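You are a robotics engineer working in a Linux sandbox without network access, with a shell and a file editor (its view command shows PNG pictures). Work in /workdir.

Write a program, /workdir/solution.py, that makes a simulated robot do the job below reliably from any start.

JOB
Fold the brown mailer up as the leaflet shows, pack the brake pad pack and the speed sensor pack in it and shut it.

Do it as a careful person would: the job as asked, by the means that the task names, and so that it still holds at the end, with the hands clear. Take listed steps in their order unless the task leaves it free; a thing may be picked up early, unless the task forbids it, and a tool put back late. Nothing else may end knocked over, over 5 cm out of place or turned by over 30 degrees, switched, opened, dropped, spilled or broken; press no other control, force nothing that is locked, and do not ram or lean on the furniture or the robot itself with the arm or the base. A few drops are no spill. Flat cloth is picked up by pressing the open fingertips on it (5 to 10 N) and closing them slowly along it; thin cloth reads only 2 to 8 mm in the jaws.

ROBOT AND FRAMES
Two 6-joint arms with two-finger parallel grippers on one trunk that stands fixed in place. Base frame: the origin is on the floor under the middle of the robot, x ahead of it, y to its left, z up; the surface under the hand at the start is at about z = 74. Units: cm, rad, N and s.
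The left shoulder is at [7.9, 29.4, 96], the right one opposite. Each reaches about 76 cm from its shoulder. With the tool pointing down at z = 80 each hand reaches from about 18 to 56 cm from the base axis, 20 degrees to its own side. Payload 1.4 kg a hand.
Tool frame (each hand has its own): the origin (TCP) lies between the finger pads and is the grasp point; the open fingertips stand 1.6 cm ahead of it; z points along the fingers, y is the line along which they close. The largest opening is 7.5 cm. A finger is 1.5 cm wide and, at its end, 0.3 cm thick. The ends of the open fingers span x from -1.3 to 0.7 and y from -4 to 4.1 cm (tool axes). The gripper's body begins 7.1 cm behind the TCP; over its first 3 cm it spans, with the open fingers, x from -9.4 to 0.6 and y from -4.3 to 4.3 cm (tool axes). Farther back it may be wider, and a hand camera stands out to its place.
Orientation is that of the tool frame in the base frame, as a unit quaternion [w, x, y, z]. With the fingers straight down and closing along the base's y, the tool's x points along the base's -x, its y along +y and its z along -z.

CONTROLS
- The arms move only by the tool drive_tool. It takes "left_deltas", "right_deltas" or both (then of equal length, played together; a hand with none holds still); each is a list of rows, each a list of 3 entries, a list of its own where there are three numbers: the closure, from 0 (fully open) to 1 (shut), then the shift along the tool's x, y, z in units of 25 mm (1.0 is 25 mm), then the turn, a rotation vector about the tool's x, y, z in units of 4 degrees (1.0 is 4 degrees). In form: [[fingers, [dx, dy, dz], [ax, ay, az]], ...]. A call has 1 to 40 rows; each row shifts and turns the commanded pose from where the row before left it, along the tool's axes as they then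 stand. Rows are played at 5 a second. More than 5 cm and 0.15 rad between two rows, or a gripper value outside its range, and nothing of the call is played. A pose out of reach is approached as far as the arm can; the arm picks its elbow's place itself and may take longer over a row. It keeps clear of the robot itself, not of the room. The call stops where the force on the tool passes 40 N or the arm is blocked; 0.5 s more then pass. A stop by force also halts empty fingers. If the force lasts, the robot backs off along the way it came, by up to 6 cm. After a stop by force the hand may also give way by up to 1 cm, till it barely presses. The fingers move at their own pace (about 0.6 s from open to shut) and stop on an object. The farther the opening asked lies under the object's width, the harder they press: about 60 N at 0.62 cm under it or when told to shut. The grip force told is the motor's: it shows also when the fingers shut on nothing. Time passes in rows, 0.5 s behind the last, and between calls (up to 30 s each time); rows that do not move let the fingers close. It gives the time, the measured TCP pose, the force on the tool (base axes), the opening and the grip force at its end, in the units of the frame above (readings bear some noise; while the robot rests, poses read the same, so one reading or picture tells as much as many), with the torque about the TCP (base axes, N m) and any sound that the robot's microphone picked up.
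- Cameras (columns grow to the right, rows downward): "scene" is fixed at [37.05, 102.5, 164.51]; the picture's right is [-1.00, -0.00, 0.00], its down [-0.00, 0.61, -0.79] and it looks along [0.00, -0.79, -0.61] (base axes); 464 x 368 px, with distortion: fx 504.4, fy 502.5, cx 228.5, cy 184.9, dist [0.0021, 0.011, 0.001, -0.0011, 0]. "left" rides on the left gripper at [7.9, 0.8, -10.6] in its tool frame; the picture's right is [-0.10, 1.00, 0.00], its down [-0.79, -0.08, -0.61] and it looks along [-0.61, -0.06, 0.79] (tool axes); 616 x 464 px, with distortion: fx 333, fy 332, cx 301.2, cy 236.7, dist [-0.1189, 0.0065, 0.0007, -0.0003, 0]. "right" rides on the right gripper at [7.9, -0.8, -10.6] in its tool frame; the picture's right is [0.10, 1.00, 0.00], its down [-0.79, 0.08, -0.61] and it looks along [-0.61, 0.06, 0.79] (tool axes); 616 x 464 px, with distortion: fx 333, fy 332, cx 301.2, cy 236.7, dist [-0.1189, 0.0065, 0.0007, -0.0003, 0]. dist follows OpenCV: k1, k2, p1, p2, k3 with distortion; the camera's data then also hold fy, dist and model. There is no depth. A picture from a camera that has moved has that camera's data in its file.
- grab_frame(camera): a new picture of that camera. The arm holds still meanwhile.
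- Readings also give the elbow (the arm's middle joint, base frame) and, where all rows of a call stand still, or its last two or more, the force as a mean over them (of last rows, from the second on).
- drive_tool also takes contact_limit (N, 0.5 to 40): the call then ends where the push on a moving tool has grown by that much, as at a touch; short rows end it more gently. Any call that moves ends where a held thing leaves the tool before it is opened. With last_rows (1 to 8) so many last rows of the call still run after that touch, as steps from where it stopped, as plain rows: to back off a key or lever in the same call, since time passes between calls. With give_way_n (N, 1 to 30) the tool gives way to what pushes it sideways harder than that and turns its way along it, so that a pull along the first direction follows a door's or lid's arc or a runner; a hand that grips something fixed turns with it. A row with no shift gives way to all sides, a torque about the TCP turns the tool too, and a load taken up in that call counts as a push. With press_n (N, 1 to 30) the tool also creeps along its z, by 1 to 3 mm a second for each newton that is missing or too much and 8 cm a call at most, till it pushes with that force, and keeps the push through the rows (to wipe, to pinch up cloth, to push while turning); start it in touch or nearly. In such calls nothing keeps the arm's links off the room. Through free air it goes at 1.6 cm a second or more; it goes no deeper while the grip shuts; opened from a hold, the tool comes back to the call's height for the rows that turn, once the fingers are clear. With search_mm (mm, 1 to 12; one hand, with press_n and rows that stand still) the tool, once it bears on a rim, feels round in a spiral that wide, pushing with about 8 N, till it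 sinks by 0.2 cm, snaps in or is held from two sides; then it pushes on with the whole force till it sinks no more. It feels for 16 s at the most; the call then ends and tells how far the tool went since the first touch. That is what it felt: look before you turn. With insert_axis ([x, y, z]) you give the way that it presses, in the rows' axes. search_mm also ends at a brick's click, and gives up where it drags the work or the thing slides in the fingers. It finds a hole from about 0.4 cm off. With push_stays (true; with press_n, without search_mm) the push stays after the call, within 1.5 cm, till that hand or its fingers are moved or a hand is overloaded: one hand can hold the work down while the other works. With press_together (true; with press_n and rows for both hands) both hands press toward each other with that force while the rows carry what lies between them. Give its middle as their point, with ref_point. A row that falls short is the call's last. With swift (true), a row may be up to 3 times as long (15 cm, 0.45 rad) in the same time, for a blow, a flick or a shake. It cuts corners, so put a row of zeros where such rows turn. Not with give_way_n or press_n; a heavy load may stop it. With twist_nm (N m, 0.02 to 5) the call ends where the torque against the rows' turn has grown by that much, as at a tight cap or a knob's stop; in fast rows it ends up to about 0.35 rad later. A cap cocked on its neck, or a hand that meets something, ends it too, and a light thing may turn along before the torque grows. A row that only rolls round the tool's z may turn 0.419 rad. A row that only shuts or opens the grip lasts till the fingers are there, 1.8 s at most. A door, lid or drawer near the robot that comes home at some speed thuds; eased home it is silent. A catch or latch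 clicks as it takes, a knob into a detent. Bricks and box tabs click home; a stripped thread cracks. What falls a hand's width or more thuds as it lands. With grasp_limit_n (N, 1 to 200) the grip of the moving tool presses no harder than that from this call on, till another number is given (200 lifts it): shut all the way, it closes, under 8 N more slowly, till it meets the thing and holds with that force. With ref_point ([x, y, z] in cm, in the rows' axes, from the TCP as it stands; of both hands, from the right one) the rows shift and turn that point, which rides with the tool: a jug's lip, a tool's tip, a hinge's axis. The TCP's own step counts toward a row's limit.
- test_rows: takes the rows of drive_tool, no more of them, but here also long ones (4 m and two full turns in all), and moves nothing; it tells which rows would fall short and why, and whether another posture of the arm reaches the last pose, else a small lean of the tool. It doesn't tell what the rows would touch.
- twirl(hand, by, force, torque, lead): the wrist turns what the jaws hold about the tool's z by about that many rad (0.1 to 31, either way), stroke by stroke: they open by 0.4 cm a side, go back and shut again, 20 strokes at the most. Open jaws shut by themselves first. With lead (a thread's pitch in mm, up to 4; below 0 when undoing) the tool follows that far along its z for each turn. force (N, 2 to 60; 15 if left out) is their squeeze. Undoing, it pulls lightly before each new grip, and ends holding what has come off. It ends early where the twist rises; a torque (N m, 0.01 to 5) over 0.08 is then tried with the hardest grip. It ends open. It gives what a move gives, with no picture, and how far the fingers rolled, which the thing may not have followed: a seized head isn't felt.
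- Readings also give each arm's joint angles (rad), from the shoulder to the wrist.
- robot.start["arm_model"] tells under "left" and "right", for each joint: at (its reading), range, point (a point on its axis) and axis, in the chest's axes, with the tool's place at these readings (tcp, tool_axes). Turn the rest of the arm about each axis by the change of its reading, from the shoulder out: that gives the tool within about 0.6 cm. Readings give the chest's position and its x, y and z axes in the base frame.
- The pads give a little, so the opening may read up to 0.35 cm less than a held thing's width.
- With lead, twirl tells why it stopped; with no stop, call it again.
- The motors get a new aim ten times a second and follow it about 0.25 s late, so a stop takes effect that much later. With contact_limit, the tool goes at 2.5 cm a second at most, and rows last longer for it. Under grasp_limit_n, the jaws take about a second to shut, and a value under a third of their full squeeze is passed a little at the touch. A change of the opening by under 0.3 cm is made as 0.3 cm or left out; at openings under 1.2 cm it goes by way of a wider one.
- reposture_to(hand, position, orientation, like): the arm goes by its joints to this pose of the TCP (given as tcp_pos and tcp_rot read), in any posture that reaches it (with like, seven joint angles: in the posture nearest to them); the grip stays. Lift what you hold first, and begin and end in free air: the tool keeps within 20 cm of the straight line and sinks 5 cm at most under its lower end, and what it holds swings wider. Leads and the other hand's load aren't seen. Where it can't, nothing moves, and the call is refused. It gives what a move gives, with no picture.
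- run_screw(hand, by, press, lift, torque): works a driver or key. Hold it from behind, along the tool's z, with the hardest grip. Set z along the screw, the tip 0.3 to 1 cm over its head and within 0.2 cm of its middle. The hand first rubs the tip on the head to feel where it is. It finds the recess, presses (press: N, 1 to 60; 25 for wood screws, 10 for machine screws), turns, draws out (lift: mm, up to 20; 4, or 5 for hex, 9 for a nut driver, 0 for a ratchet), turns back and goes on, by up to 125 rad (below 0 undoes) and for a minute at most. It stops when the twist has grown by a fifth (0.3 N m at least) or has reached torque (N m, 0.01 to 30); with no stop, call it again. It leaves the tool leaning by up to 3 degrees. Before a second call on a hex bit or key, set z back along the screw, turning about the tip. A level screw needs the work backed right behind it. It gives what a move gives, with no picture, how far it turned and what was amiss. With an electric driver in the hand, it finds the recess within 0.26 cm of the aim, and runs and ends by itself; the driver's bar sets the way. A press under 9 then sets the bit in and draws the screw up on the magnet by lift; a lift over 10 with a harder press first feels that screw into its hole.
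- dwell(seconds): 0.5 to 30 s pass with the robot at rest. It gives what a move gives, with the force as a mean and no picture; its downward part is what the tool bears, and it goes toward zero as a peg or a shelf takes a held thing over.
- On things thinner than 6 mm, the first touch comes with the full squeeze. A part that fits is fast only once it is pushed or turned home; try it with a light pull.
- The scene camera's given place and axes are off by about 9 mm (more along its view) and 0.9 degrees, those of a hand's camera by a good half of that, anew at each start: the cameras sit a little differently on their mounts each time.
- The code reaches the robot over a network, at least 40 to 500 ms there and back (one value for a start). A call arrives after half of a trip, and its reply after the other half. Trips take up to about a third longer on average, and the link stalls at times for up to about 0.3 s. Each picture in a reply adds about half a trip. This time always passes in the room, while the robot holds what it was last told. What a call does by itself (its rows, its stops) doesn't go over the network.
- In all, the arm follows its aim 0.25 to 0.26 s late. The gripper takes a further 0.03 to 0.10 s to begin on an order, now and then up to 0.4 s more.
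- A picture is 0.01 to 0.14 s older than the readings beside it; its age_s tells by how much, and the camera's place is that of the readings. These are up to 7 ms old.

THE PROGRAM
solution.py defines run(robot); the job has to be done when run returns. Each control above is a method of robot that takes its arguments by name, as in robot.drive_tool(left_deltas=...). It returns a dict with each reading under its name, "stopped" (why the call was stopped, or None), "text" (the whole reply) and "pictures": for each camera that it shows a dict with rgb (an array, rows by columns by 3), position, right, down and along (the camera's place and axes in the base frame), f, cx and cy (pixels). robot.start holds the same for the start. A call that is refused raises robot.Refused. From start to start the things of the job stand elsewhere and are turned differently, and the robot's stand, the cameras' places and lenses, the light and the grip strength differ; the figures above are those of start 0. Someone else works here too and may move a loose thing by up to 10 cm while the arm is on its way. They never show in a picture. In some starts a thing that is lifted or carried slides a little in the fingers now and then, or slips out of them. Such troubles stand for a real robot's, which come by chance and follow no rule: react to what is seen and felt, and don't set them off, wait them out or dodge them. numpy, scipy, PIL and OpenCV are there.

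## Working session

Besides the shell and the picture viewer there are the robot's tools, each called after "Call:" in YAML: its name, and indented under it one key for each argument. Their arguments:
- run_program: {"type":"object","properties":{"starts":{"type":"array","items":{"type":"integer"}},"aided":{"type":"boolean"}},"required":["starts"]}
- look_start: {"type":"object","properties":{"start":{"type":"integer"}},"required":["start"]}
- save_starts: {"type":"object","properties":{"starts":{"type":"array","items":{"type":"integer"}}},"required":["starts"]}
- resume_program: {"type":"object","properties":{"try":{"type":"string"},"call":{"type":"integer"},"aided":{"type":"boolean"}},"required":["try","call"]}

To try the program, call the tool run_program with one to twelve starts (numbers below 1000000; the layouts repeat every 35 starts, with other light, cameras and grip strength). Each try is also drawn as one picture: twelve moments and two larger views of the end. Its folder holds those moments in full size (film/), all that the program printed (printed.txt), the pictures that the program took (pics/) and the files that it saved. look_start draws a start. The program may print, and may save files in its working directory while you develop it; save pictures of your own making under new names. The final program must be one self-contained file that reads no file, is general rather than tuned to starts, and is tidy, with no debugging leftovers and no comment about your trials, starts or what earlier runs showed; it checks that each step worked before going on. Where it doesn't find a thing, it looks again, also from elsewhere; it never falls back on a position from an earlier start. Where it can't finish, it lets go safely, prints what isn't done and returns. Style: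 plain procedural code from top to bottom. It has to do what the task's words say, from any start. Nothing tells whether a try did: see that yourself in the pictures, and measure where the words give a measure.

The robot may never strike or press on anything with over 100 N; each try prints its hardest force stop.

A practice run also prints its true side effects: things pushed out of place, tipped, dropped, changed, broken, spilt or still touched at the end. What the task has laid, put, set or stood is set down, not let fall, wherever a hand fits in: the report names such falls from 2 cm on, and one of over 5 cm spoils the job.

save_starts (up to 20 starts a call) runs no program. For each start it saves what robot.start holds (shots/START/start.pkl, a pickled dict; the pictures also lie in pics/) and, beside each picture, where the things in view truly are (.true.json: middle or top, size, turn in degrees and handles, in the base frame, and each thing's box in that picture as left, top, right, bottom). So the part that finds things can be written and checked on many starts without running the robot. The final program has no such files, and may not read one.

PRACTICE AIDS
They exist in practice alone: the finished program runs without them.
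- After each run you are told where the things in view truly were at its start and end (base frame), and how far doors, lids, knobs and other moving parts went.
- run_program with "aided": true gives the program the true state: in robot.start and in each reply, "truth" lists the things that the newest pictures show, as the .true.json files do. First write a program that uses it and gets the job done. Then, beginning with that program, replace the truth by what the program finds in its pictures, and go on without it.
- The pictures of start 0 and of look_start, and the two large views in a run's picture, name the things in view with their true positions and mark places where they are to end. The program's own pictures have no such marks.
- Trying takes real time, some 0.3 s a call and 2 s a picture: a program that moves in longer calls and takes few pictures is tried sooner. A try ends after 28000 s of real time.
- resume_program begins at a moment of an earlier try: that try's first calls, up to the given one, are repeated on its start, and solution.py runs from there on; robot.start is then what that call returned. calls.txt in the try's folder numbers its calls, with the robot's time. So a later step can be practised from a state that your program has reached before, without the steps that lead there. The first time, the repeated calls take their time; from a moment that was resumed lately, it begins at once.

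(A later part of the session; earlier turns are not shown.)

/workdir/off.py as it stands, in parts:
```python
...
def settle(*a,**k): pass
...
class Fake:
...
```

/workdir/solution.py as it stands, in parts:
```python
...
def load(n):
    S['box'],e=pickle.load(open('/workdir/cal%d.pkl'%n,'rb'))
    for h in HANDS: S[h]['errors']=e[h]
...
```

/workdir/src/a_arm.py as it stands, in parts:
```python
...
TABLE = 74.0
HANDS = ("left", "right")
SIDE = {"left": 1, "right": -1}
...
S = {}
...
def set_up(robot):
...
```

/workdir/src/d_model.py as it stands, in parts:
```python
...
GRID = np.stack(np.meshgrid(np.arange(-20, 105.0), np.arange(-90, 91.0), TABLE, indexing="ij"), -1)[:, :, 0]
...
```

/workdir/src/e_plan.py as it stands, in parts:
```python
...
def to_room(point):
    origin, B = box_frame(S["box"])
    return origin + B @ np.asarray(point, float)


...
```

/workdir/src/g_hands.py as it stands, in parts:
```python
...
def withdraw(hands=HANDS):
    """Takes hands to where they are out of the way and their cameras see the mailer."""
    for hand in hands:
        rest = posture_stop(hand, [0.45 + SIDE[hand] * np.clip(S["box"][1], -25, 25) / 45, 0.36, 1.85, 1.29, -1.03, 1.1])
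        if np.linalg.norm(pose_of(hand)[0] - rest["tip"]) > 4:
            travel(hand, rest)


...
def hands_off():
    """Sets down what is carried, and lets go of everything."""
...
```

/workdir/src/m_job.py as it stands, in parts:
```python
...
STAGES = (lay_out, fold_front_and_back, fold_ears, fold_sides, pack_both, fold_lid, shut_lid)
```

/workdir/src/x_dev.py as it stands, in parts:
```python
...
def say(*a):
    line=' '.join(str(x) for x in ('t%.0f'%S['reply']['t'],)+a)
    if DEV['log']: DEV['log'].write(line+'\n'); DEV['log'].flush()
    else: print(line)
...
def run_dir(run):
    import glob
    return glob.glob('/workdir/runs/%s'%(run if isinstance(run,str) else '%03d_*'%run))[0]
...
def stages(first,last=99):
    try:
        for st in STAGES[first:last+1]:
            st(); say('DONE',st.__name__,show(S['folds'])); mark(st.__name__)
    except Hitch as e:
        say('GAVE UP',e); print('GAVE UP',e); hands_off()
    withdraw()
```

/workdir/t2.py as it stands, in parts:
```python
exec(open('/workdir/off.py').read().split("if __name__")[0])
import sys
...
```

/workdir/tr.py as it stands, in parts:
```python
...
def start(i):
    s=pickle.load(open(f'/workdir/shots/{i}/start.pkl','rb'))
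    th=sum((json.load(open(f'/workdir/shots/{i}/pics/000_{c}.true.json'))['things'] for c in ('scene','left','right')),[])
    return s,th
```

```bash
cd /workdir; cat src/k_fold.py
```

```text
# ---------------------------------------------------------------- the front and the back wall

LIMIT = 118.0
FRONT_GRIP = [0, -7.8, MID]


def front_lift_way():
    """One pad presses against the front wall's edge and takes it up, about the back crease."""
    inward, gape = np.array([0, 1.0, 0]), 3.2
    edge, across = np.array([0, -11.37, 0]), inward * np.cos(0.2) + UP * np.sin(0.2)
    pad, more = edge + gape / 2 * across, dict(opening=gape, grip=ALL, under=("back", "base"))
    way = [stop(pad - 0.9 * inward + 3 * UP, **more), stop(pad - 0.6 * inward + 0.7 * UP, exact=0.12, **more),
           stop(pad - 0.6 * inward, step=0.3, **more), stop(pad - 0.6 * inward, force=-6 * UP, pause=0.2, **more),
           stop(pad, force=6 * inward - 4 * UP, step=0.2, pause=0.5, **more), stop(pad, force=12 * inward - 3 * UP, pause=0.5, **more)]
    for angle, push, lift in ((4, 12, 0.5), (8, 12, 1), (13, 12, 1.6), (20, 12, 2), (30, 12, 2), (41, 12, 2), (52, 12, 2),
                              (40, 6, 1), (28, 0, 0)):
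        folds = {"base": angle, "back": angle, "front": 4.3 * lift}
        force = turn("x", -angle) @ [0, push, lift]
        way.append(stop(on_panel("front", edge, dict(FLAT, **folds)) + pad - edge, force=force, step=0.4 + angle / 80, folds=folds, **more))
        if push == 12:
            way[-1].update(pause=0.2, near=2.0)
    way.append(stop(way[-1]["tip"] - 2 * inward + UP, folds=folds, **more))
    return way, straddles(across, range(-30, 31, 10))


def on_front(base, back, front, down=0.0, ahead=0.0):
    """The stop of a hand that grips the front wall."""
    return riding("front", FRONT_GRIP, {"base": base, "back": back, "front": front}, force=turn("x", -base) @ [0, 0, ahead] - down * UP,
                  grip=ALL, under=("back", "base"), step=1.2)


def walls_way(raised):
    """The raised front wall is gripped, swung over the back crease and back, and then folded over its own."""
    R, folds = turn("x", -35), {"base": raised, "back": raised}
    middle = on_panel("front", [0, -9.6, MID], dict(FLAT, **folds))
    more = dict(opening=5.0, under=("back", "base"), folds=folds)
    reach = [stop(middle - 4 * R[:, 1], R, **more), stop(middle + 1.8 * R[:, 1], R, exact=0.15, grip=ALL, **more)]
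    reach.append(dict(reach[-1], opening=0.0, rows=4, exact=0, pause=0.2))
    held = [on_front(a, a, f, ahead=3) for a, f in ((20, 15), (40, 5), (60, 0))] + [on_front(78, 78, 0, down=10, ahead=3)]
    swing = [on_front(a, a, 0, down=12, ahead=3) for a in (92, 106, LIMIT)]
    swing += [on_front(100, 100, 0, 8), on_front(82, 82, 0, 4), on_front(66, 66, 0, 2), on_front(45, 66, 5), on_front(22, 66, 20),
              on_front(0, 66, 45, 4)] + [on_front(0, 66, a, 6) for a in (70, 95, LIMIT)]
    swing[2]["pause"] = swing[-1]["pause"] = 1.5
    return reach + held, swing + [on_front(0, 66, 92, 4), on_front(0, 66, 68)]


def plan_walls():
    """The plans for the swing, with the hand that holds the back wall down, and for the first lift; or None."""
    (lift, straddling), (held, swing) = front_lift_way(), walls_way(18)
    plan = best_plan(held + swing, shifted(grips([0, 1], range(-40, 41, 10)), [(x, 0, 0, abs(x) / 30) for x in (-3, 0, 3)]),
                     holding_way(held), holds([(x, 8.2, 0, abs(abs(x) - 3) / 30) for x in (-5, -3, 3, 5)]))
    first = plan and best_plan(lift, shifted(straddling, [(plan["other"]["shift"][0], 0, 0, 0)]), holding_way(lift),
                               [(plan["other"]["axes"], 0, plan["other"]["shift"])], hands=[plan["hand"]])
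    return first and (plan, first)


def raise_walls():
    plans = plan_walls()
    if not plans:
        raise Hitch("the hands find no room for this")
    plan, first = plans
    dev_plan(plan)
    hand, lift = plan["hand"], front_lift_way()[0]
    press(plan["other"], 20)
    for _ in range(4):
        approach(first, lift[0])
        if not move(hand, in_room(first, lift[1:])):
            let_go(hand, 3.3)
        S["folds"].update(base=18, back=18)
        travel(hand, in_room(plan, walls_way(18)[0])[0])
        if observe({("base", "back"): range(0, 31, 3)}, 0.5) and S["folds"]["base"] > 9:
            break
    else:
        raise Hitch("the front wall's edge does not come up")
    held, swing = walls_way(S["folds"]["base"])
    go(plan, held)
    S["folds"].update(held[-1]["folds"])
    let_go(OTHER[hand])
    withdraw([OTHER[hand]])
    S["folds"].update(swing[-1]["folds"])
    go(plan, swing)
    let_go(hand, 4)


def over_front(front, height, **more):
    return riding("front", [0, FRONT_GRIP[1] - height, MID], {"front": front}, grip=("front",), **more)


def gripping_front(height=0.0):
    front = S["folds"]["front"]
    return [over_front(front, height + 6, opening=4), over_front(front, height, opening=4, exact=0.15), over_front(front, height, rows=4, pause=0.2)]


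def carry_box(goal):
    """Takes the front wall and slides the mailer toward a pose, as far as one grip allows."""
    release()
    front, options = S["folds"]["front"], shifted(grips([0, 1], range(-40, 41, 10)), [(x, 0, 0, abs(x) / 30) for x in (-4, 0, 4)])
    for share in (1, 0.7, 0.5, 0.3):
        poses = passage(share * change_to(goal), 7)
        way = [over_front(front, 0.3, box=pose) for pose in poses[1:]] + [over_front(front, 0, box=poses[-1], exact=0.15)]
        way += [over_front(front, 0, box=poses[-1], opening=4, pause=0.2), over_front(front, 6, box=poses[-1], opening=4)]
        plan = best_plan(gripping_front() + way, options)
        if plan and plan["score"] > 0.3:
            break
    plan = plan or choose(gripping_front() + way, options)
    dev_plan(plan)
    follow(plan, gripping_front())
    S["box"] = poses[-1]
    go(plan, way)


def pushing(name, spot, angle, force=0.0, **more):
    """The stop of a closed fingertip on a panel's outer face."""
    s = riding(name, np.r_[spot, -0.35], {name: angle})
    return stop(s["tip"], force=force * s["R"][:, 2], folds={name: angle}, touch=(name,), **dict(dict(step=1.2), **more))


def overbend_front(side):
    """A fingertip presses the front wall far over, so that it springs back upright."""
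    now, spot, out = S["folds"]["front"], [5.0 * side, -10.2], np.array([0, -1.0, 0])
    first, lead = pushing("front", spot, now)["tip"], {"front": max(now, 70)}
    way = [stop(first + 5 * out + 3 * UP, folds=lead), stop(first + 1.2 * out, folds=lead, touch=("front",))]
    way += [pushing("front", spot, a, f, step=0.8) for a, f in ((78, 3), (95, 5), (110, 6), (125, 6), (138, 7))]
    way.append(pushing("front", spot, 150, 13, pause=2))
    way += [pushing("front", spot, a) for a in (135, 115, 98, 84)]
    way.append(stop(way[-1]["tip"] + 5 * out + 2 * UP, folds={"front": 85}))
    spots = [(side * x, y, 0, abs(x - 12) / 30) for x in (8, 12, 14, 17) for y in (0, 3.5)]
    under = [dict(s, under=["base"] + [panel + mark for panel in ("outer", "top", "inner") for mark in "+-"]) for s in way]
    plan = choose([dict(s, sway=0.0) for s in way], pokes(-out, range(-60, 61, 20), (25, 35, 45, 55), 40), holding_way(under), holds(spots))
    press(plan["other"], 22)
    follow(plan, way)
    S["folds"]["front"] = 85
    let_go(plan["other"]["hand"])


# ---------------------------------------------------------------- the ears and the side walls

UPRIGHT = 88.0


def hold_stop(front=UPRIGHT, down=12.0, **more):
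    return over_front(front, 0, force=-down * UP, **more)


def release():
    """The hand that holds the front wall lets it spring back gently and goes away."""
    hold = S.pop("hold", None)
    if hold:
        rest = hold["rest"]
        go(hold, [hold_stop(rest + 2, 0), over_front(rest + 2, 0, opening=4, pause=0.2), over_front(rest, 6, opening=4)])
        S["folds"]["front"] = rest
    withdraw()


def while_held(way, options, side):
    """Plans a way for one hand while the other holds the front wall upright, and has it take that hold."""
    hold, holding = S.get("hold"), [dict(hold_stop(), folds=s.get("folds", {})) for s in way]
    plan = hold and best_plan(way, options, holding, [(hold["axes"], 0, hold["shift"])], hands=[OTHER[hold["hand"]]])
    if plan and plan["score"] > 0.15:
        dev_plan(plan)
        return plan
    release()
    rest = S["folds"]["front"]
    choices = shifted(grips([0, 1], range(-40, 41, 10), -25 * side), [(-side * x, 0, 0, (6 - x) / 20) for x in (6, 3)])
    plan = choose(way, options, holding + gripping_front(), choices)
    follow(plan["other"], gripping_front() + [hold_stop(rest), hold_stop()])
    S["hold"] = dict(plan["other"], rest=rest)
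    S["folds"]["front"] = UPRIGHT
    return plan


def fold_ear(name):
    """A fingertip pushes an ear round into the box, so far that it springs back square."""
    side, end = (1 if "+" in name else -1), (1 if "back" in name else -1)
    now = S["folds"][name]

    def at(angle, force=0.0, **more):
        s = pushing(name, [12.4 * side, (7.8 if end > 0 else 8.6) * end], angle, force * (0.3 + angle / 230))
        return dict(s, R=turn("z", -side * end * 0.3 * (angle - 90)), **more)

    behind, away = at(now - 34, folds={}, touch=()), np.array([side, 0.4 * end, 0.7])
    way = [dict(behind, tip=behind["tip"] + d * away) for d in (6, 3, 0)] + [at(a, 2.2 + 0.4 * end) for a in np.linspace(now + 10, 160 + 4 * end, 7)]
    way[3]["grip"] = way[4]["grip"] = (name,)
    way[-1]["pause"] = 2.0
    way += [at(125), at(100), at(78, folds={name: 90})]
    way.append(dict(way[-1], tip=way[-1]["tip"] + [5 * side, 0, 4]))
    follow(while_held(way, pokes([-side, 0], range(-60, 61, 20), (15, 25, 35, 45, 55), 40), side), way)
    S["folds"][name] = 90


def flap_stop(side, x, z, tilt, opening, angles, push=(0, 0), **more):
    """A stop, by its outer fingertip, of a hand that leans out over a side flap and closes across it."""
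    R, names = turn("y", tilt * side), [name + MARK[side] for name in ("outer", "top", "inner")]
    folds = dict(zip(names, angles))
    for ear in ("front ear" + MARK[side], "back ear" + MARK[side]):
        folds[ear] = max(S["folds"][ear], angles[0])
        names += [ear] * (angles[0] > 80)
    return stop([x * side, 0, z] - R[:, 0] * side * opening / 2, R, opening, [push[0] * side, 0, push[1]], folds=folds, grip=names, **more)


def raise_side(side):
    """The box is lifted for a finger to get under a side flap, which it then swings up."""
    def wedge(x, z, angle, force=0.0, **more):
        a = np.radians(angle)
        return flap_stop(side, x, z, 52, 0, (angle, 0, 0), push=(-force * np.sin(a), force * np.cos(a)), **more)

    under = [wedge(26, 4, 0), wedge(23, 1.2, 0), wedge(18.8, 1.2, 0, exact=0.3)]
    swing = [wedge(*at, step=1) for at in ((17, 3.2, 35, 2), (14.5, 4, 52, 3), (12, 4.4, 66, 4))]
    swing += [wedge(10.2, 4.6, 83, 5, step=1, pause=2), wedge(12, 4.4, 66), wedge(15, 4, 52), wedge(23, 5, 50)]
    plan = while_held(under + swing, straddles([1, 0, 0], range(-40, 41, 10)), side)
    follow(plan, under[:2])
    go(S["hold"], [hold_stop(down=0), hold_stop(down=0, box=np.r_[S["box"], 4.5])])
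    go(plan, under[2:])
    go(S["hold"], [hold_stop(down=0, exact=0.15), hold_stop()])
    go(plan, swing)
    S["folds"]["outer" + MARK[side]] = 45


def on_ear(side, back, out=0.0, down=0.0, **more):
    name = "back ear" + MARK[side]
    return riding(name, [side * (11.3 + out), 8.7 + out, MID], {"back": back}, force=[0, 0, -down, 0, -0.035 * side * down, 0],
                  grip=(name,), sway=0.03, **more)


def on_wall(side, out=0.0, down=0.0, **more):
    names = [name + MARK[side] for name in ("outer", "top", "inner", "front ear", "back ear")]
    return stop([8.98 * side, -0.5 * out, 3 + out], force=[0, 0, -down, 0, -0.02 * side * down, 0], grip=names, sway=0.03, **more)


def locked(side):
    return S["folds"]["top" + MARK[side]] + S["folds"]["inner" + MARK[side]] > 165 and S["folds"]["outer" + MARK[side]] > 83


def roll_side(side):
    """One finger pushes the outer wall upright while the other takes the inner wall over its top and down."""
    release()
    flap, back = [name + MARK[side] for name in ("outer", "top", "inner")], S["folds"]["back"]
    rest = S["folds"][flap[0]]
    lead = [flap_stop(side, x, z, 58, w, angles, push=(-f, 0), step=1) for x, z, w, angles, f in (
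        (23, 5, 0, (rest, 0, 0), 0), (16, 3.5, 0, (max(rest, 48), 0, 0), 0), (13, 3.5, 0, (55, 0, 0), 0.5), (13, 3.5, 7.2, (82, 10, 5), 1))]
    roll = [flap_stop(side, x, z, tilt, w, angles, push=(-f, -d), step=0.8, exact=0.3, mend=2.0) for x, z, tilt, w, angles, f, d in (
        (11.3, 3.3, 58, 7, (90, 20, 12), 1, 0), (9.7, 3.0, 57, 6.5, (90, 35, 20), 1.5, 0.5), (9.6, 3.0, 45, 5.8, (90, 60, 20), 2, 1),
        (9.6, 3.0, 32, 5.1, (90, 85, 20), 2.5, 1), (9.55, 2.8, 16, 4.3, (90, 95, 35), 2.5, 1), (9.5, 2.3, 2, 3.3, (90, 95, 55), 2.5, 1))]
    pinch, seat = [[flap_stop(side, 9.5, z, 0, w, (90, 90, 90), push=(-2, -down), step=0.3, pause=0.4) for z, w, down in part] for part in (
        ((2.4, 2.5, 0), (2.7, 1.9, -2), (3.0, 1.4, -3), (3.0, 1.05, -1)), ((2.4, 1.05, 4), (2.0, 0.9, 8), (1.8, 0.9, 12)))]
    way = [dict(s, folds=dict(s["folds"], back=max(back, 86)), sway=0.02) for s in lead + roll + seat]
    options = straddles([1, 0, 0], range(-40, 41, 10))
    if locked(-side):
        reach = [on_wall(-side, 6, opening=4), on_wall(-side, opening=4, exact=0.15), on_wall(-side, rows=4, pause=0.2)]
        held = [on_wall(-side, down=14)] * 2
        plan = choose(way, options, held[1:] * len(way) + reach, options)
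    else:
        reach = [on_ear(-side, back, 5, opening=3.5), on_ear(-side, back, opening=3.5, exact=0.15), on_ear(-side, back, rows=4, pause=0.2)]
        held = [on_ear(-side, back, down=6), on_ear(-side, 76, down=14), on_ear(-side, 87, down=14)]
        plan = choose(way, options, held[-1:] * len(way) + reach,
                      shifted(grips([0, -1], [side * p for p in range(25, 61, 5)], side * 45), [(0, 0, 0, 0)]))
    follow(plan["other"], reach + held[:-1])
    S["folds"].update(held[-2].get("folds", {}))
    follow(plan, lead)
    S["folds"].update(lead[-1]["folds"])
    observe({name: () for name in flap}, 0.5)
    go(plan["other"], held[-1:])
    go(plan, roll)
    S["clicks"] = 0
    go(plan, pinch)
    for s in seat:
        if not S["clicks"]:
            go(plan, [s])
    let_go(plan["hand"], 3.5)
    let_go(plan["other"]["hand"], 3.5)
    S["folds"].update(zip(flap, (90, 83, 97) if S["clicks"] else (55, 50, 40)), back=87)
```

```bash
cd /workdir; cat src/l_lid.py src/m_job.py src/x_dev.py; cat off.py; cat pr.sh; cat exp.py
```

```text
# ---------------------------------------------------------------- the lid

PALM = 8.7
PINCHED = 118


def while_steadied(side, way, options):
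    """One hand takes the front wall on one side, slides the box home and holds it down, while the other goes a way."""
    home, holder, reach = S["home"], "right" if side > 0 else "left", gripping_front(1)
    held = over_front(S["folds"]["front"], 1, force=-12 * UP, box=home)
    choices = shifted(grips([0, 1], range(-60, 61, 10), 25 * side), [(side * x, 0, 0, 0) for x in (2, 4, 6)])
    plan = choose([dict(s, box=home) for s in way], options, [held] * len(way) + reach, choices, hands=[OTHER[holder]])
    follow(plan["other"], reach)
    S["box"] = home.copy()
    go(plan["other"], [dict(held, force=held["force"] / 6, exact=0.3), held])
    follow(plan, way)
    let_go(holder, 3.5)


def at_wing(side, angle, opening, lid=0.0, push=0.0, out=0.0, **more):
    """The stop of a hand that has one fingertip on a wing's outer face and the other behind the lid."""
    name = "wing" + MARK[side]
    x, _, z = on_panel(name, [11.6 * side, 0, 0], dict(FLAT, **{name: angle}))
    folds = {name: np.clip(angle, S["folds"][name] * (angle < 90), 172), "lid": S["folds"]["lid"] + lid}
    force = push * np.array([-side * np.sin(np.radians(angle)), -np.cos(np.radians(angle)), 0])
    return riding("lid", [x + side * out, 17.0, z - opening / 2], folds, opening=opening, force=force, grip=(name, "lid"), sway=0.03, **more)


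def fold_wing(side):
    """A wing is swept round, pinched flat on the lid and let go again."""
    name = "wing" + MARK[side]
    now = S["folds"][name]
    behind = [dict(at_wing(side, now - 30, 3.0, out=out, exact=0.3 * (out == 0)), grip=()) for out in (6, 0)]
    sweep = [at_wing(side, *at, step=1) for at in ((20, 3, 9, 1.3), (50, 4, 11, 2.3), (80, 5.2, 5, 3), (105, 5.2, 0, 3), (130, 4.2, 0, 2.5)) if at[0] > now]
    sweep[-1]["exact"] = 0.3
    pinch = [at_wing(side, 148, 2.2, step=0.6), at_wing(side, 172, 0.7, step=0.6), dict(at_wing(side, 172, 0.7), opening=0.0, pause=0.6)]
    leave = [at_wing(side, a, w, step=1) for a, w in ((140, 3.6), (110, 5.2), (85, 5.2))] + [at_wing(side, 85, 5.2, out=5)]
    leave = [dict(s, folds={name: max(s["folds"][name], 96)}) for s in leave]
    options = shifted(grips([-side, 0], [side * p for p in range(10, 71, 10)], 35 * side), [(0, 0, 0, 0)])
    while_steadied(-side, behind + sweep + pinch + leave, options)
    S["folds"][name] = 95


def crease_tuck():
    """The tuck is gripped and bent forward as far as the wrist goes."""
    def at(tuck, out=0.0, **more):
        return riding("tuck", [0, 23.9 + out, MID], {"tuck": tuck}, force=[0, (tuck - now) / 50, 0], grip=("tuck", "lid"), sway=0.03, **more)

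    now = S["folds"]["tuck"]
    way = [at(now, 6, opening=4), at(now, opening=4, exact=0.2), at(now, rows=4, pause=0.2)] + [at(a) for a in np.linspace(now, 78, 5)[1:]]
    way += [dict(s, force=np.zeros(6)) for s in (at(42), at(42, opening=4, pause=0.2), at(42, 6, opening=4))]
    while_steadied(1 if S["home"][1] > 0 else -1, way, shifted(grips([0, -1], range(-60, 61, 10)), [(x, 0, 0, abs(x) / 30) for x in (-4, 0, 4)]))
    S["folds"]["tuck"] = 38


def palm_tuck():
    """The open hand comes down over the lid, and its palm presses the tuck's edge down."""
    def at(tuck, lean, force=0.0, up=0.0, **more):
        folds, R = {"tuck": tuck, "lid": 0.0}, turn("x", lean)
        edge = on_panel("tuck", [0, 27.5, 0], dict(S["folds"], **folds))
        return stop(edge + R @ [0, 1.7, up - PALM], R, JAW, -force * R[:, 2], 0.8, folds=folds, clasp=("tuck", "lid"), sway=0.03, **more)

    now = S["folds"]["tuck"]
    way = [at(now, 32, up=PALM + 1), at(now, 20, up=4.5), at(now, 12, up=1, exact=0.3)]
    way += [at(*a) for a in ((60, 14, 2), (80, 24, 3.8), (100, 29, 4.2)) if a[0] > now]
    way += [at(119, 29, 8, pause=1), at(95, 27, 2), at(68, 20, up=0.5), at(68, 32, up=PALM + 1)]
    follow(choose(way, shifted(straddles([0, 1, 0], [0]), [(x, 0, 0, abs(x) / 30) for x in range(-8, 9, 2)])), way)
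    S["folds"]["tuck"] = 63


def over_lid(lid, tuck, a, c, push=(0, 0), lean=0.0, gape=7.0, **more):
    """The stop of an open hand with one fingertip on the lid and one on the tuck, at distances from the crease between them.

    Where one of the distances is None, that finger stands off by the gape, and the hand leans as told.
    """
    folds, apart = dict(S["folds"], lid=lid, tuck=tuck), turn("x", lean) @ [0, gape, 0]
    far = on_panel("lid", [0, 22.43 - a, 0], folds) if a else on_panel("tuck", [0, 22.43 + c, 0], folds) + apart
    near = on_panel("tuck", [0, 22.43 + c, 0], folds) if c else far - apart
    span = far - near
    return stop((far + near) / 2, turn("x", np.degrees(np.arctan2(span[2], span[1]))), np.linalg.norm(span), [0, push[0], -push[1]],
                folds={"lid": lid, "tuck": max(tuck, 0)}, grip=("lid", "tuck"), sway=0.0, **dict(dict(step=0.8), **more))


def swing_lid():
    """The lid and the tuck are pinched to a V and swung down until the tuck is in the box."""
    lid, tuck = S["folds"]["lid"], S["folds"]["tuck"]
    above = dict(over_lid(lid, tuck - 15, None, 3.6, exact=0.3), folds={})
    way = [dict(above, tip=above["tip"] + 3 * UP, exact=0), above]
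    way += [over_lid(lid + 3, b, None, 3.6, (0, f), gape=w) for b, f, w in ((88, 1.5, 6.5), (110, 4, 5.2))]
    way += [over_lid(lid + 3, PINCHED, 2.4, 3.7, (0, 3), exact=0.3)]
    way += [over_lid(a, PINCHED, 2.7, 3.7, (0, 2.5), exact=0.3) for a in (20, 33, 46, 56, 64, 70) if a > lid + 8]
    way += [over_lid(74, 105, 2.7, 2.7, (0, 4), step=0.2), over_lid(78, 100, 2.7, None, (0, 5), 24, 5, step=0.25)]
    way += [over_lid(78, 100, 2.7, None, (0, 5), 15, 6.5), over_lid(72, 100, 2.7, None, lean=15, gape=6.5)]
    way.append(dict(way[-1], tip=way[-1]["tip"] + 7 * UP, step=1.5))
    follow(choose(way, shifted(straddles([0, 1, 0], range(-50, 51, 10)), [(x, 0, 0, abs(x) / 20) for x in (-2, 0, 2)])), way)
    S["folds"].update(lid=68, tuck=95)


def press_lid():
    """A closed hand presses the lid home."""
    def at(lid, force=0.0, up=0.0, **more):
        folds = {"lid": lid, "tuck": 100}
        return stop(on_panel("lid", [0, 20.6, -0.3], dict(S["folds"], **folds)) + up * UP, force=-force * UP, folds=folds,
                    touch=("lid", "tuck"), sway=0.0, **more)

    now = min(S["folds"]["lid"], 80)
    way = [at(now, up=4), at(now, up=0.7, exact=0.3), at(82, 3, step=0.5), at(89, 6, step=0.3), at(91, 14, pause=1.0), at(88, step=0.3),
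           at(now, up=4, step=0.6)]
    follow(choose(way, pokes([0, 1], (-60, -30, 0, 30, 60), (0, 15, 30), 10)), way)
    S["folds"].update(lid=90, tuck=90)


# ---------------------------------------------------------------- the job

def fold(name):
    return S["folds"][name]


def bend(what, name, least, step, most=130):
    """Works on one crease until it rests at some least angle."""
    achieve(what, lambda: fold(name) >= least, step, {name: range(0, most + 1, 5)})


def bring_home(slack):
    achieve("bring the box home", lambda: near_to(S["home"], slack), lambda: carry_box(S["home"]), tries=6)


def lay_out():
    survey()
    first = choose_places()
    dev_note("places", first, S["home"])
    withdraw()
    for name in PACKS:
        achieve("set the %s aside" % name, lambda: name in S["packs"] and not in_the_way(S["packs"][name]["at"]), lambda: park(name))
    achieve("turn the blank", lambda: near_to(first, 4) and walls_can_rise(S["box"]), lambda: drag_blank(first), tries=10)
    track(views_round(5))


def fold_front_and_back():
    achieve("raise the front and back walls", lambda: min(fold("front"), fold("back")) > 50, raise_walls,
            {"back": range(0, 96, 5), "front": range(0, 96, 5)})
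    bring_home(2.5)
    bend("stand the front wall up", "front", 78, lambda: overbend_front(1))


def fold_ears():
    bring_home(3.5)
    for name in ("back ear+", "front ear+", "back ear-", "front ear-"):
        bend("fold the " + name[:-1], name, 78, lambda: fold_ear(name))


def fold_sides():
    for side in (-1, 1):
        bend("raise a side wall", "outer" + MARK[side], 33, lambda: raise_side(side), 90)
    for side in (1, -1):
        bring_home(2.5)
        achieve("lock a side wall", lambda: locked(side), lambda: roll_side(side), {name + MARK[side]: range(0, 106, 7) for name in ("outer", "top", "inner")})


def pack_both():
    for name, side in ((BRAKE, -1), (SENSOR, 1)):
        achieve("pack the " + name, lambda: in_box(name), lambda: put_in(name, side), tries=6)
        S["packs"].pop(name)


def fold_lid():
    for side in (-1, 1):
        bend("fold a wing", "wing" + MARK[side], 86, lambda: fold_wing(side))
    bend("crease the tuck", "tuck", 25, crease_tuck)
    bend("fold the tuck", "tuck", 53, palm_tuck)


def shut_lid():
    bring_home(2.0)
    bend("bring the tuck into the box", "lid", 58, swing_lid, 95)
    bend("press the lid shut", "lid", 87, press_lid, 95)


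STAGES = (lay_out, fold_front_and_back, fold_ears, fold_sides, pack_both, fold_lid, shut_lid)


import pickle, time, copy
np.set_printoptions(precision=1, suppress=True, linewidth=200)
NAMES={'front wall':'front','back wall':'back','lid':'lid','tuck flap':'tuck'}
for w,m in (('right','+'),('left','-')):
    NAMES.update({w+' front ear':'front ear'+m,w+' back ear':'back ear'+m,w+' lid wing':'wing'+m,w+' outer wall':'outer'+m,w+' wall top':'top'+m,w+' inner wall':'inner'+m})
DEV={'log':None,'adopt':False,'scene':False,'n':0}
def say(*a):
    line=' '.join(str(x) for x in ('t%.0f'%S['reply']['t'],)+a)
    if DEV['log']: DEV['log'].write(line+'\n'); DEV['log'].flush()
    else: print(line)
def dev_reply(reply):
    if reply['stopped'] or 'out of reach' in reply['text']:
        say('STOP',(reply['stopped'] or '')[:95],[l[-110:] for l in reply['text'].split('\n') if 'reach' in l])
    if reply.get('heard'): say('HEARD',reply['heard'])
def ang(R): return 'tilt%.0f az%.0f'%(np.degrees(np.arccos(np.clip(-R[2,2],-1,1))),np.degrees(np.arctan2(R[1,2],R[0,2])))
def dev_plan(p):
    o=p.get('other')
    if 'reply' in S: say('plan',p['hand'],'%.2f'%p['score'],p['shift'],ang(p['axes']),'| %s %s'%(o['shift'],ang(o['axes'])) if o and 'axes' in o else '')
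def dev_travel(hand,n,m):
    if m<0: say('travel',hand,n,'%.2f'%m)
def dev_note(*a): say(*a)
def dev_step(what): mark(what)
def read_truth(r):
    return {t['name'].replace('brown mailer ','').replace('brown mailer','base'):t for t in r.get('truth') or []}
def rep(h,tag=''):
    o,B=box_frame(S['box']); a=S[h]
    say(tag,h[0],'tip',to_mailer(pose_of(h)[0]),'F',B.T@S['reply'][h+'_wrist_force'],'op',a['opening'])
def dev_stop(h,goal):
    if S.get('verbose') and S.get('only',h)==h:
        rep(h,'%s'%to_mailer(goal['tip']))
        if S['verbose']>2 and (goal.get('touch') or goal.get('grip')): peek(cams=S.get('cam',(h,)))
class Counted:
    def __init__(s,robot,n=0): s.r=robot; s.last=robot.start; s.n=n; s.start=robot.start; s.Refused=robot.Refused
    def __getattr__(s,name):
        def call(**k):
            s.n+=1
            s.last=getattr(s.r,name)(**k)
            return s.last
        return call
def snapshot(): return copy.deepcopy({k:v for k,v in S.items() if k not in('robot','reply')})
def mark(tag):
    say('MARK',tag,'call',S['robot'].n)
    pickle.dump(snapshot(),open('state_%d.pkl'%S['robot'].n,'wb'))
def run_dir(run):
    import glob
    return glob.glob('/workdir/runs/%s'%(run if isinstance(run,str) else '%03d_*'%run))[0]
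def resume(robot,run,call):
    S.clear(); S.update(pickle.load(open(run_dir(run)+'/state_%d.pkl'%call,'rb')))
    S['robot']=Counted(robot,call); S['reply']=dict(robot.start); S['verbose']=0; S.pop('only',0); S.pop('cam',0); DEV['log']=open('log.txt','w')
    old={h:S[h]['q'].copy() for h in HANDS}; wait(0.5)
    if max(np.abs(old[h]-S[h]['q']).max() for h in HANDS)>.015: say('REPLAY DIFFERS',[(S[h]['q']-old[h])*1e3 for h in HANDS])
def begin(robot):
    set_up(Counted(robot)); DEV['log']=open('log.txt','w')
CENTRES={'base':(0,0),'lid':(0,16.94),'tuck':(0,24.97),'back':(0,8.55),'front':(0,-8.5)}
for s_,m in ((1,'+'),(-1,'-')): CENTRES.update({n+m:(s_*x,y) for n,(x,y) in {'wing':(10.31,17.04),'front ear':(11.47,-8.42),'back ear':(11.47,8.45),'outer':(12.22,0),'top':(15.46,0),'inner':(18.57,0)}.items()})
def true_state(T,folds,box):
    folds=dict(folds); known={NAMES[n]:t['now'] for n,t in T.items() if n in NAMES}; folds.update(known)
    pts={NAMES.get(n,n):np.array(t['centre']) for n,t in T.items() if n in NAMES or n=='base'}
    free=[n for n in folds if n not in known]; x0=np.array([folds[n] for n in free])
    if 'base' in T: box=np.r_[T['base']['centre'][:2],box[2]+wrap(T['base']['yaw']-box[2])]
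    def res(x):
        o,B=box_frame(x[:3]); pl=folded(dict(folds,**dict(zip(free,x[3:]))))
        return np.concatenate([o+B@(pl[n][0]@np.r_[CENTRES[n],MID]+pl[n][1])-p for n,p in pts.items()]+[(x[3:]-x0)*.002,(x[:3]-box)*.002])
    r=least_squares(res,np.r_[box,x0]); folds.update(zip(free,r.x[3:]))
    if abs(folds['base'])<.8: folds['base']=0.
    return r.x[:3],folds,np.abs(r.fun).max()
def short(n): return n.replace('front ear','fe').replace('back ear','be')
def show(folds): return ' '.join('%s=%.0f'%(short(n),a) for n,a in folds.items() if abs(a)>1.5)
def peek(tag='',cams=('scene',),quiet=False):
    T={}
    for c in cams: T.update(read_truth(S['robot'].grab_frame(camera=c)))
    box,folds,e=true_state(T,S['folds'],S['box'])
    if not quiet: say('  TRUE',tag,box,show({n+'?'*(n!='base' and n not in [NAMES.get(k) for k in T]):a for n,a in folds.items() if tag or abs(a-S.get('shown',FLAT)[n])>1.5}))
    if not quiet: S['shown']={n:a if tag or abs(a-S.get('shown',FLAT)[n])>1.5 else S.get('shown',FLAT)[n] for n,a in folds.items()}
    return box,folds
_view_of=view_of
def view_of(hand,picture):
    raw=dict(hand=hand,picture=dict(picture,rgb=cv2.imencode('.png',np.asarray(picture['rgb']))[1]),arms={h:{k:S[h][k] for k in('q','lag','opening')} for h in HANDS},truth=getattr(S['robot'],'last',{}).get('truth'),t=S['reply']['t'],call=S['robot'].n)
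    v=_view_of(hand,picture); v['raw']=raw; return v
def cook(raw):
    for h in HANDS: S[h].update(raw['arms'][h])
    v=_view_of(raw['hand'],dict(raw['picture'],rgb=cv2.imdecode(raw['picture']['rgb'],1))); v['raw']=raw; return v
def compare(T,worked=()):
    if not T: return ''
    box,folds,e=true_state(T,S['folds'],S['box']); known=[NAMES[n] for n in T if n in NAMES]+['base']; wk=[n for k in worked or () for n in np.atleast_1d(k)]
    d=S['box']-box; d[2]=wrap(d[2])
    return 'err%s %s'%(d,' '.join('%s=%.0f/%.0f'%(short(n),S['folds'][n],folds[n]) for n in known if abs(S['folds'][n]-folds[n])>3 or n in wk and len(wk)<5))
_track=track
def track(views,worked=None,stir=1.0):
    before=snapshot(); t0=time.process_time(); ok=_track(views,worked,stir); T={}
    for v in views: T.update(read_truth(v['raw']))
    if DEV['scene']: T.update(read_truth(S['robot'].grab_frame(camera='scene')))
    if DEV['log']:
        for k in ('inside','apart'): before.pop(k)
        pickle.dump(dict(S=before,raws=[v['raw'] for v in views],worked=worked,stir=stir,T=T),open('obs_%04d.pkl'%S['robot'].n,'wb'))
    say(' obs%d'%S['robot'].n,''.join(v['hand'][0] for v in views),'%.2f'%S['share'],'' if ok else 'LOST',S['box'],compare(T,worked) or ' '.join('%s=%.0f'%(short(n),S['folds'][n]) for k in worked or () for n in np.atleast_1d(k)),'cpu%.0f'%(time.process_time()-t0) if time.process_time()-t0>2 else '')
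    return ok
_note_pack=note_pack
def note_pack(name,views):
    ok=_note_pack(name,views); T={}
    for v in views: T.update(read_truth(v['raw']))
    p=S['packs'].get(name)
    say(' pack',name[:5],(p['at'],round(p['yaw']),p['size'][2],round(p['miss'],2)) if ok else 'LOST',(T[name]['centre'],T[name]['yaw']) if name in T else '')
    return ok
def stages(first,last=99):
    try:
        for st in STAGES[first:last+1]:
            st(); say('DONE',st.__name__,show(S['folds'])); mark(st.__name__)
    except Hitch as e:
        say('GAVE UP',e); print('GAVE UP',e); hands_off()
    withdraw()
import glob
exec(compile(''.join(open(f).read() for f in sorted(glob.glob('/workdir/src/[a-w]_*.py'))+['/workdir/src/x_dev.py']),'all','exec'))
def play(aims,**o):
    for h,s in aims.items():
        a=S[h]; a['aim'],a['asked']=s[-1]; a['opening']=a['asked']; a['q']=S[h].get('last',a['aim']); a['lag']=np.zeros(6)
    S['reply']['t']+=.2*max(len(s) for s in aims.values())+.7
    return True
_af=against_friction
def against_friction(hand,route):
    S[hand]['last']=route[-1][0]; return _af(hand,route)
def settle(*a,**k): pass
def wait(s): pass
def peek(*a,**k): pass
def observe(*a,**k): pass
def mark(*a): pass
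def state(run,call):
    S.clear(); S.update(pickle.load(open(glob.glob('/workdir/runs/%03d_*/state_%d.pkl'%(run,call))[0],'rb'))); S['reply']={'t':0}; S['verbose']=0; S.pop('only',0); S.pop('cam',0)
    for h in HANDS: S[h]['force']=np.r_[S[h]['force'],0,0,0][:6]
_choose=choose
def choose(way,options,*a,**k):
    try: return _choose(way,options,*a,**k)
    except Hitch:
        if S.get('why',1):
            for h in HANDS: print(' why',h,'each',[len(rate(h,[s],options,999)) for s in way],'cum',[len(rate(h,way[:i+1],options,999)) for i in range(len(way))],'other',len(rate(OTHER[h],a[0],a[1],999)) if a and a[0] else '')
        raise
class Fake:
    n=0; start={'t':0}
    def grab_frame(s,**k): return {}
def resume(robot,run,call): state(run,call); S['robot']=Fake()
def peek(*a,**k): return S['box'],S['folds']
def rep(*a,**k): pass
class Planned(Exception): pass
def score_of(f,n=1):
    """scores of the first n plans that f makes"""
    global dev_plan
    import copy
    got=[]; old=dev_plan; keep=copy.deepcopy({k:v for k,v in S.items() if k!='robot'}); S['why']=0
    def dev_plan(p):
        got.append(p)
        if len(got)>=n: raise Planned
    try: f()
    except (Planned,Hitch): pass
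    dev_plan=old; S.pop('hold',None); S.update(keep)
    return got
def explain(hand,way,options,top=2):
    """per stop: joint room, body gap, card clearance (and which) for the best options"""
    res=[]
    for o in options:
        row=[]
        for s in in_room(dict(axes=o[0],shift=o[2] if len(o)>2 else np.zeros(3)),way):
            q,room=inverse(hand,s['tip']-TIP*s['R'][:,2],s['R'])
            row.append((q,(room-.03)/.15,(gap_to_body(hand,q)-.8-np.linalg.norm(s['force'])/8)/2.5,s))
        if min(min(r[1],r[2]) for r in row)<-1.5: continue
        cl=[clearance(*arm_balls(hand,r[0],r[3]['opening']),r[3]) for r in row]
        res.append((min(min(r[1],r[2],c) for r,c in zip(row,cl)),o,row,cl))
    for sc,o,row,cl in sorted(res,key=lambda r:-r[0])[:top]:
        out=[]
        for k,(r,c) in enumerate(zip(row,cl)):
            if min(r[1],r[2],c)<max(sc+.3,.5):
                if c<min(r[1],r[2]):
                    C,rad=arm_balls(hand,r[0],r[3]['opening']); at=r[3]; worst=(9,)
                    for n in list(PANELS):
                        if n in at.get('grip',()) or n in at.get('touch',()) or n in at.get('clasp',()): continue
                        g=dict(gaps_to_card(to_mailer(C,at.get('box')),dict(S['folds'],**at.get('folds',{}))))[n]-rad
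                        if n in SWAYING: g=g-at.get('sway',.1)*np.maximum(C[:,2]-77,0)
                        g=g/np.where(np.arange(len(rad))<FINGERS,.5,1.3); i=g.argmin()
                        worst=min(worst,(g[i],n,'fing' if i<FINGERS else 'body' if i<FINGERS+14 else 'cam' if i<FINGERS+17 else 'arm'))
                    out.append('%d:%.1f %s'%(k,c,'/'.join(worst[1:]) if worst[0]<c+.05 else 'touched/table'))
                else: out.append('%d:%s%.1f'%(k,'joint' if r[1]<r[2] else 'chest',min(r[1],r[2]))+(' q%s'%r[0][3:].round(1) if r[1]<r[2] else ''))
        print(' %s %.2f %s |'%(hand,sc,ang(o[0])),'; '.join(out))
def why(f,top=2):
    global choose
    old=choose
    def choose(way,options,ow=None,oo=None,hands=HANDS):
        for h in hands: explain(h,way,options,top)
        if ow:
            print(' other:')
            for h in hands: explain(OTHER[h],ow,oo,1)
        raise Planned
    try: f()
    except Planned: pass
    choose=old
if __name__=='__main__':
    exec(open('exp.py').read()); t0=time.time(); run(Fake()); print('dry ok %.1fs cpu'%(time.time()-t0))
# usage: pr.sh RUN FROM TO : compact log
f=$(ls -d runs/$1_*)/printed.txt
sed 's/pull \[[^]]*\] //; s/  */ /g; s/\[ /[/g; s/ e0\.0[0-9]//; s/ \(fe\|be\|outer\|top\|inner\)[+-]?\?=[0-9]*//g' $f | awk -v a=$2 -v b=$3 '{t=substr($1,2)+0} t>=a && t<=b' | awk '/^t[0-9]+ TRUE \[/{sub(/^t[0-9]+ TRUE/,"");printf " =>%s",$0;next}{printf "\n%s",$0}END{print ""}' | cut -c1-${4:-170}
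def run(robot):
    set_up(Counted(robot))
    views=look_round((0.7,-0.1,-0.9))+[look(h) for h in HANDS]
    T={}
    for v in views: T.update(read_truth({'truth':v['raw']['truth']}))
    T.update(read_truth(robot.start))
    for n,t in T.items():
        if n.endswith('pack'):
            c=np.array(t['centre']); h='left' if c[1]>0 else 'right'
            d=c[:2]-[6,30*SIDE[h]]; R=turn('z',np.degrees(np.arctan2(d[1],d[0])))@DOWN
            try: travel(h,stop(c+[0,0,12],R,JAW)); views.append(look(h)); withdraw()
            except Hitch as e: say(e)
    pickle.dump((T,[v['raw'] for v in views]),open('survey.pkl','wb'))
```

```bash
cd /workdir; cat ov2.py; ls shots/0 shots/0/pics; python3 -c "
import json,glob
for n in range(20):
    T={}
    for f in glob.glob('shots/%d/pics/*.true.json'%n):
        d=json.load(open(f))
        for t in (d if isinstance(d,list) else d.get('things',[])): T[t['name']]=t
    print(n,[(k[:12],[round(x) for x in t['centre'][:2]],round(t['yaw'])) for k,t in T.items() if 'mailer ' not in k])
"
```

```text
import glob
exec(compile(''.join(open(f).read() for f in sorted(glob.glob('/workdir/src/[a-w]_*.py'))+['/workdir/src/x_dev.py']),'all','exec'))
class R0:
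    def __init__(s,n): s.start=pickle.load(open('/workdir/shots/%d/start.pkl'%n,'rb'))
def survey_data(f):
    n=int(f.split('start')[1].split('/')[0]); set_up(R0(n%35 if n%35<20 else 0))
    T,raws=pickle.load(open(f,'rb')); views=[cook(r) for r in raws]
    return n,T,[developed(v) for v in views]
def rgb_of(v): return cv2.imdecode(v['raw']['picture']['rgb'],1)[...,::-1].copy()
def overlay(v,box=None,folds=None,span=3.5):
    im=rgb_of(v); im[v['clear']<.5]//=2
    e=seen_edges(v,*placed(S['box'] if box is None else box,S['folds'] if folds is None else folds)); 
    if len(e['rim']):
        off,plain=find_edges(v,e,span)
        for (a,b),rim,p in zip(e['uv'],e['rim'],plain): cv2.circle(im,(int(a+.5),int(b+.5)),1,((0,255,0) if rim else (255,255,0)) if p>.3 else ((0,0,255) if rim else (255,0,255)),-1)
    return im[::-1,::-1]
def sheet(ims,cols,w,name='v/a.png'):
    ims=[cv2.resize(np.ascontiguousarray(i),(w,int(w*i.shape[0]/i.shape[1])),interpolation=cv2.INTER_AREA) for i in ims]
    ims+=[ims[0]*0]*(-len(ims)%cols)
    cv2.imwrite(name,np.vstack([np.hstack(ims[r:r+cols]) for r in range(0,len(ims),cols)]))
def map_rgb(M):
    l,y,r,c,seen=M; g=l+(y-r)/3
    return (np.clip(np.exp(np.stack([g-y,g,g+r],-1))*230,0,255)*seen[...,None]).astype(np.uint8)[::-1,::-1]
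shots/0:
pics
start.pkl

shots/0/pics:
000_left.json
000_left.png
000_left.true.json
000_right.json
000_right.png
000_right.true.json
000_scene.json
000_scene.png
000_scene.true.json
0 [('brown mailer', [40, 8], 168), ('brake pad pa', [36, 30], 172), ('speed sensor', [41, -34], -33)]
1 [('brown mailer', [50, -10], -114), ('brake pad pa', [41, 19], -9), ('speed sensor', [54, -38], 180)]
2 [('brown mailer', [52, -7], 73), ('brake pad pa', [43, 28], -77), ('speed sensor', [32, -29], -44)]
3 [('brown mailer', [46, -7], 99), ('brake pad pa', [38, 42], -130), ('speed sensor', [33, -33], -109)]
4 [('brown mailer', [45, -20], 153), ('brake pad pa', [62, -5], -6), ('speed sensor', [32, -59], -96)]
5 [('brown mailer', [49, -6], -7), ('brake pad pa', [34, 19], -171), ('speed sensor', [42, -25], 113)]
6 [('brown mailer', [44, -11], -117), ('brake pad pa', [55, 14], -55), ('speed sensor', [53, -39], 157), ('folded ridin', [48, 69], -91)]
7 [('brown mailer', [31, -22], -129), ('brake pad pa', [58, -18], -28), ('speed sensor', [25, -50], -131)]
8 [('brown mailer', [49, 2], -58), ('brake pad pa', [49, 26], 90), ('speed sensor', [53, -37], -38)]
9 [('brown mailer', [40, 10], 155), ('brake pad pa', [37, 33], 123), ('speed sensor', [53, -29], 92)]
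10 [('brown mailer', [36, -4], -82), ('brake pad pa', [31, 25], 37), ('speed sensor', [54, -40], -1)]
11 [('brown mailer', [42, -10], -89), ('brake pad pa', [58, 17], 6), ('speed sensor', [53, -36], 84)]
12 [('brown mailer', [45, -10], 6), ('brake pad pa', [41, 39], -28), ('speed sensor', [44, -32], -56), ('folded ridin', [38, 79], -91)]
13 [('brown mailer', [27, 40], -170), ('brake pad pa', [1, 56], -91), ('speed sensor', [40, 10], -143)]
14 [('brown mailer', [49, 8], -155), ('brake pad pa', [40, 27], 148), ('speed sensor', [44, -22], -3)]
15 [('brown mailer', [37, -20], -140), ('brake pad pa', [57, 3], 11), ('speed sensor', [24, -46], -55)]
16 [('brown mailer', [40, -3], -119), ('brake pad pa', [46, 26], 48), ('speed sensor', [29, -32], -78)]
17 [('brown mailer', [36, 3], -81), ('brake pad pa', [49, 31], -123), ('speed sensor', [46, -37], -73), ('leaflet', [72, -18], -98)]
18 [('brown mailer', [40, 7], 1), ('brake pad pa', [30, 43], -112), ('speed sensor', [40, -24], -63)]
19 [('brown mailer', [37, 1], -64), ('brake pad pa', [37, 26], 124), ('speed sensor', [43, -28], 129)]
```

```bash
cd /workdir; cat >> src/m_job.py <<'EOF'


def run(robot):
    set_up(robot)
    left = list(STAGES)
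    try:
        while left:
            left[0]()
            left.pop(0)
    except (Hitch, robot.Refused) as hitch:
        print("Stopped: %s. Not done: %s." % (hitch, ", ".join(stage.__name__.replace("_", " ") for stage in left)))
        hands_off()
    withdraw()
EOF
python3 - <<'EOF'
s=open('/workdir/off.py').read()
a=s.index('def settle'); b=s.index('_choose=choose')
s=s[:a]+'''def settle(*a,**k): pass
def wait(s): pass
def mark(*a): pass
def look(hand): return {'hand':hand}
def developed(v): return v
def track(*a,**k): return True
def sight_pack(*a,**k): return {'miss':9}
def note_pack(name,views):
    S['packs'][name]=dict(S['true'][name]); return True
_cp=carry_pack
def carry_pack(name,plan,half,goal,height):
    global note_pack
    old=note_pack; n=[0]
    def note_pack(name,views):
        n[0]+=1
        if n[0]==2: S['true'][name].update(at=to_room([goal[0],goal[1],goal[3]]),yaw=goal[2]+S['box'][2]); say('carried',name[:5],S['true'][name]['at'])
        return old(name,views)
    for h in HANDS: S[h]['squeeze']=50
    try: _cp(name,plan,half,goal,height)
    finally: note_pack=old
_pp=pull_pack
def pull_pack(name):
    p=S['true'][name]; _pp(name); h='left' if p['at'][1]>0 else 'right'; t=np.array([36,22*SIDE[h],TABLE])-p['at']; p['at']=p['at']+t*min(1,11/np.linalg.norm(t)); say('pulled',name[:5],p['at'])
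_go=go
def go(plan,way):
    _go(plan,way)
    if way and way[-1]['opening']<1.1 and way[-1]['opening']>.8: S['clicks']=1
def layout(n):
    import json
    class R: start=pickle.load(open('/workdir/shots/%d/start.pkl'%n,'rb'))
    set_up(R); S['reply']=dict(S['reply']); S['robot']=Fake(); T={}
    for f in glob.glob('/workdir/shots/%d/pics/*.true.json'%n):
        d=json.load(open(f))
        for t in (d if isinstance(d,list) else d.get('things',[])): T[t['name']]=t
    S['true']={k:dict(at=np.r_[T[k]['centre'][:2],TABLE],yaw=T[k]['yaw'],size=PACKS[k]) for k in PACKS}
    S['packs']=copy.deepcopy(S['true']); S['box']=np.r_[T['brown mailer']['centre'][:2],T['brown mailer']['yaw']]
    m=glob.glob('/workdir/maps/%d.pkl'%n)
    if m: S['inside'],S['apart']=pickle.load(open(m[0],'rb'))
    else: S['inside']=GRID[...,0]-22
def survey(): pass
def state(run,call):
    S.clear(); S.update(pickle.load(open(run_dir(run)+'/state_%d.pkl'%call,'rb'))); S['reply']={'t':0}; S['verbose']=0; S.pop('only',0); S.pop('cam',0); S['robot']=Fake(); S['true']=copy.deepcopy(S['packs'])
'''+s[b:]
s=s[:s.index("if __name__")]
open('/workdir/off.py','w').write(s)
EOF
cat > t.py <<'EOF'
exec(open('off.py').read())
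import sys
for n in map(int,sys.argv[1:]):
    print('== layout',n); layout(n); t0=time.time()
    stages(0); print('cpu %.0f'%(time.time()-t0))
EOF
python3 t.py 0 2>&1 | tail -70 | cut -c1-200
```

```text
== layout 0
t0 places [ 42.   0. 148.] [ 42.   0. -90.]
t5 plan left 1.00 [0. 0. 0.] tilt0 az0 
t22 carried brake [40. 42. 74.]
t25 plan right 1.00 [0. 0. 0.] tilt0 az0 
t41 carried speed [ 40. -42.  74.]
t43 plan left 1.00 [ 5. -8.  0.] tilt0 az0 | [-9. 17.  0.] tilt0 az0
t124 DONE lay_out 
t124 plan left 1.00 [0. 0. 0.] tilt90 az120 | [-3.   8.2  0. ] tilt28 az-60
t192 plan left 1.00 [0. 0. 0.] tilt90 az100 
t207 plan left 1.00 [0. 0. 0.] tilt90 az90 
t224 plan left 1.00 [0. 0. 0.] tilt25 az70 | [14.   3.5  0. ] tilt28 az-150
t253 DONE fold_front_and_back front=85 back=66
t253 plan right 0.27 [0. 0. 0.] tilt55 az140 | [-6.  0.  0.] tilt90 az70
t280 plan right 1.00 [0. 0. 0.] tilt35 az160 | [-6.  0.  0.] tilt90 az70
t304 plan left 0.27 [0. 0. 0.] tilt55 az40 | [6. 0. 0.] tilt90 az110
t331 plan left 1.00 [0. 0. 0.] tilt35 az20 | [6. 0. 0.] tilt90 az110
t347 DONE fold_ears front=88 back=66 fe+=90 be+=90 fe-=90 be-=90
t347 plan left 0.96 [0. 0. 0.] tilt0 az0 | [6. 0. 0.] tilt90 az110
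t378 plan right 0.96 [0. 0. 0.] tilt0 az0 | [-6.  0.  0.] tilt90 az80
t419 plan right 0.68 [0. 0. 0.] tilt30 az90 | [0. 0. 0.] tilt90 az-40
t467 plan left 0.65 [0. 0. 0.] tilt30 az90 | [0. 0. 0.] tilt30 az90
t515 DONE fold_sides front=85 back=87 fe+=90 be+=90 outer+=90 top+=83 inner+=97 fe-=90 be-=90 outer-=90 top-=83 inner-=97
t515 plan left 0.61 [0. 0. 0.] tilt30 az90 
t534 slid [0. 0. 0.] {'miss': 9}
t540 carried brake [42.3  3.  74.3]
t546 plan right 0.83 [0. 0. 0.] tilt30 az90 
t563 slid [0. 0. 0.] {'miss': 9}
t570 carried speed [42.3 -3.  74.3]
t575 DONE pack_both front=85 back=87 fe+=90 be+=90 outer+=90 top+=83 inner+=97 fe-=90 be-=90 outer-=90 top-=83 inner-=97
t575 plan left 0.85 [0. 0. 0.] tilt90 az-30 | [6. 0. 0.] tilt90 az110
t608 plan right 0.85 [0. 0. 0.] tilt90 az-150 | [-4.  0.  0.] tilt90 az60
t643 plan right 1.00 [4. 0. 0.] tilt90 az-150 | [-4.  0.  0.] tilt90 az50
t685 plan left 1.00 [-4.  0.  0.] tilt0 az0 
t707 DONE fold_lid front=85 back=87 tuck=63 fe+=90 be+=90 wing+=95 outer+=90 top+=83 inner+=97 fe-=90 be-=90 wing-=95 outer-=90 top-=83 inner-=97
t707 plan left 0.43 [0. 0. 0.] tilt40 az0 
t734 plan left 1.00 [0. 0. 0.] tilt15 az90 
t750 DONE shut_lid front=85 back=87 lid=90 tuck=90 fe+=90 be+=90 wing+=95 outer+=90 top+=83 inner+=97 fe-=90 be-=90 wing-=95 outer-=90 top-=83 inner-=97
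cpu 14
```

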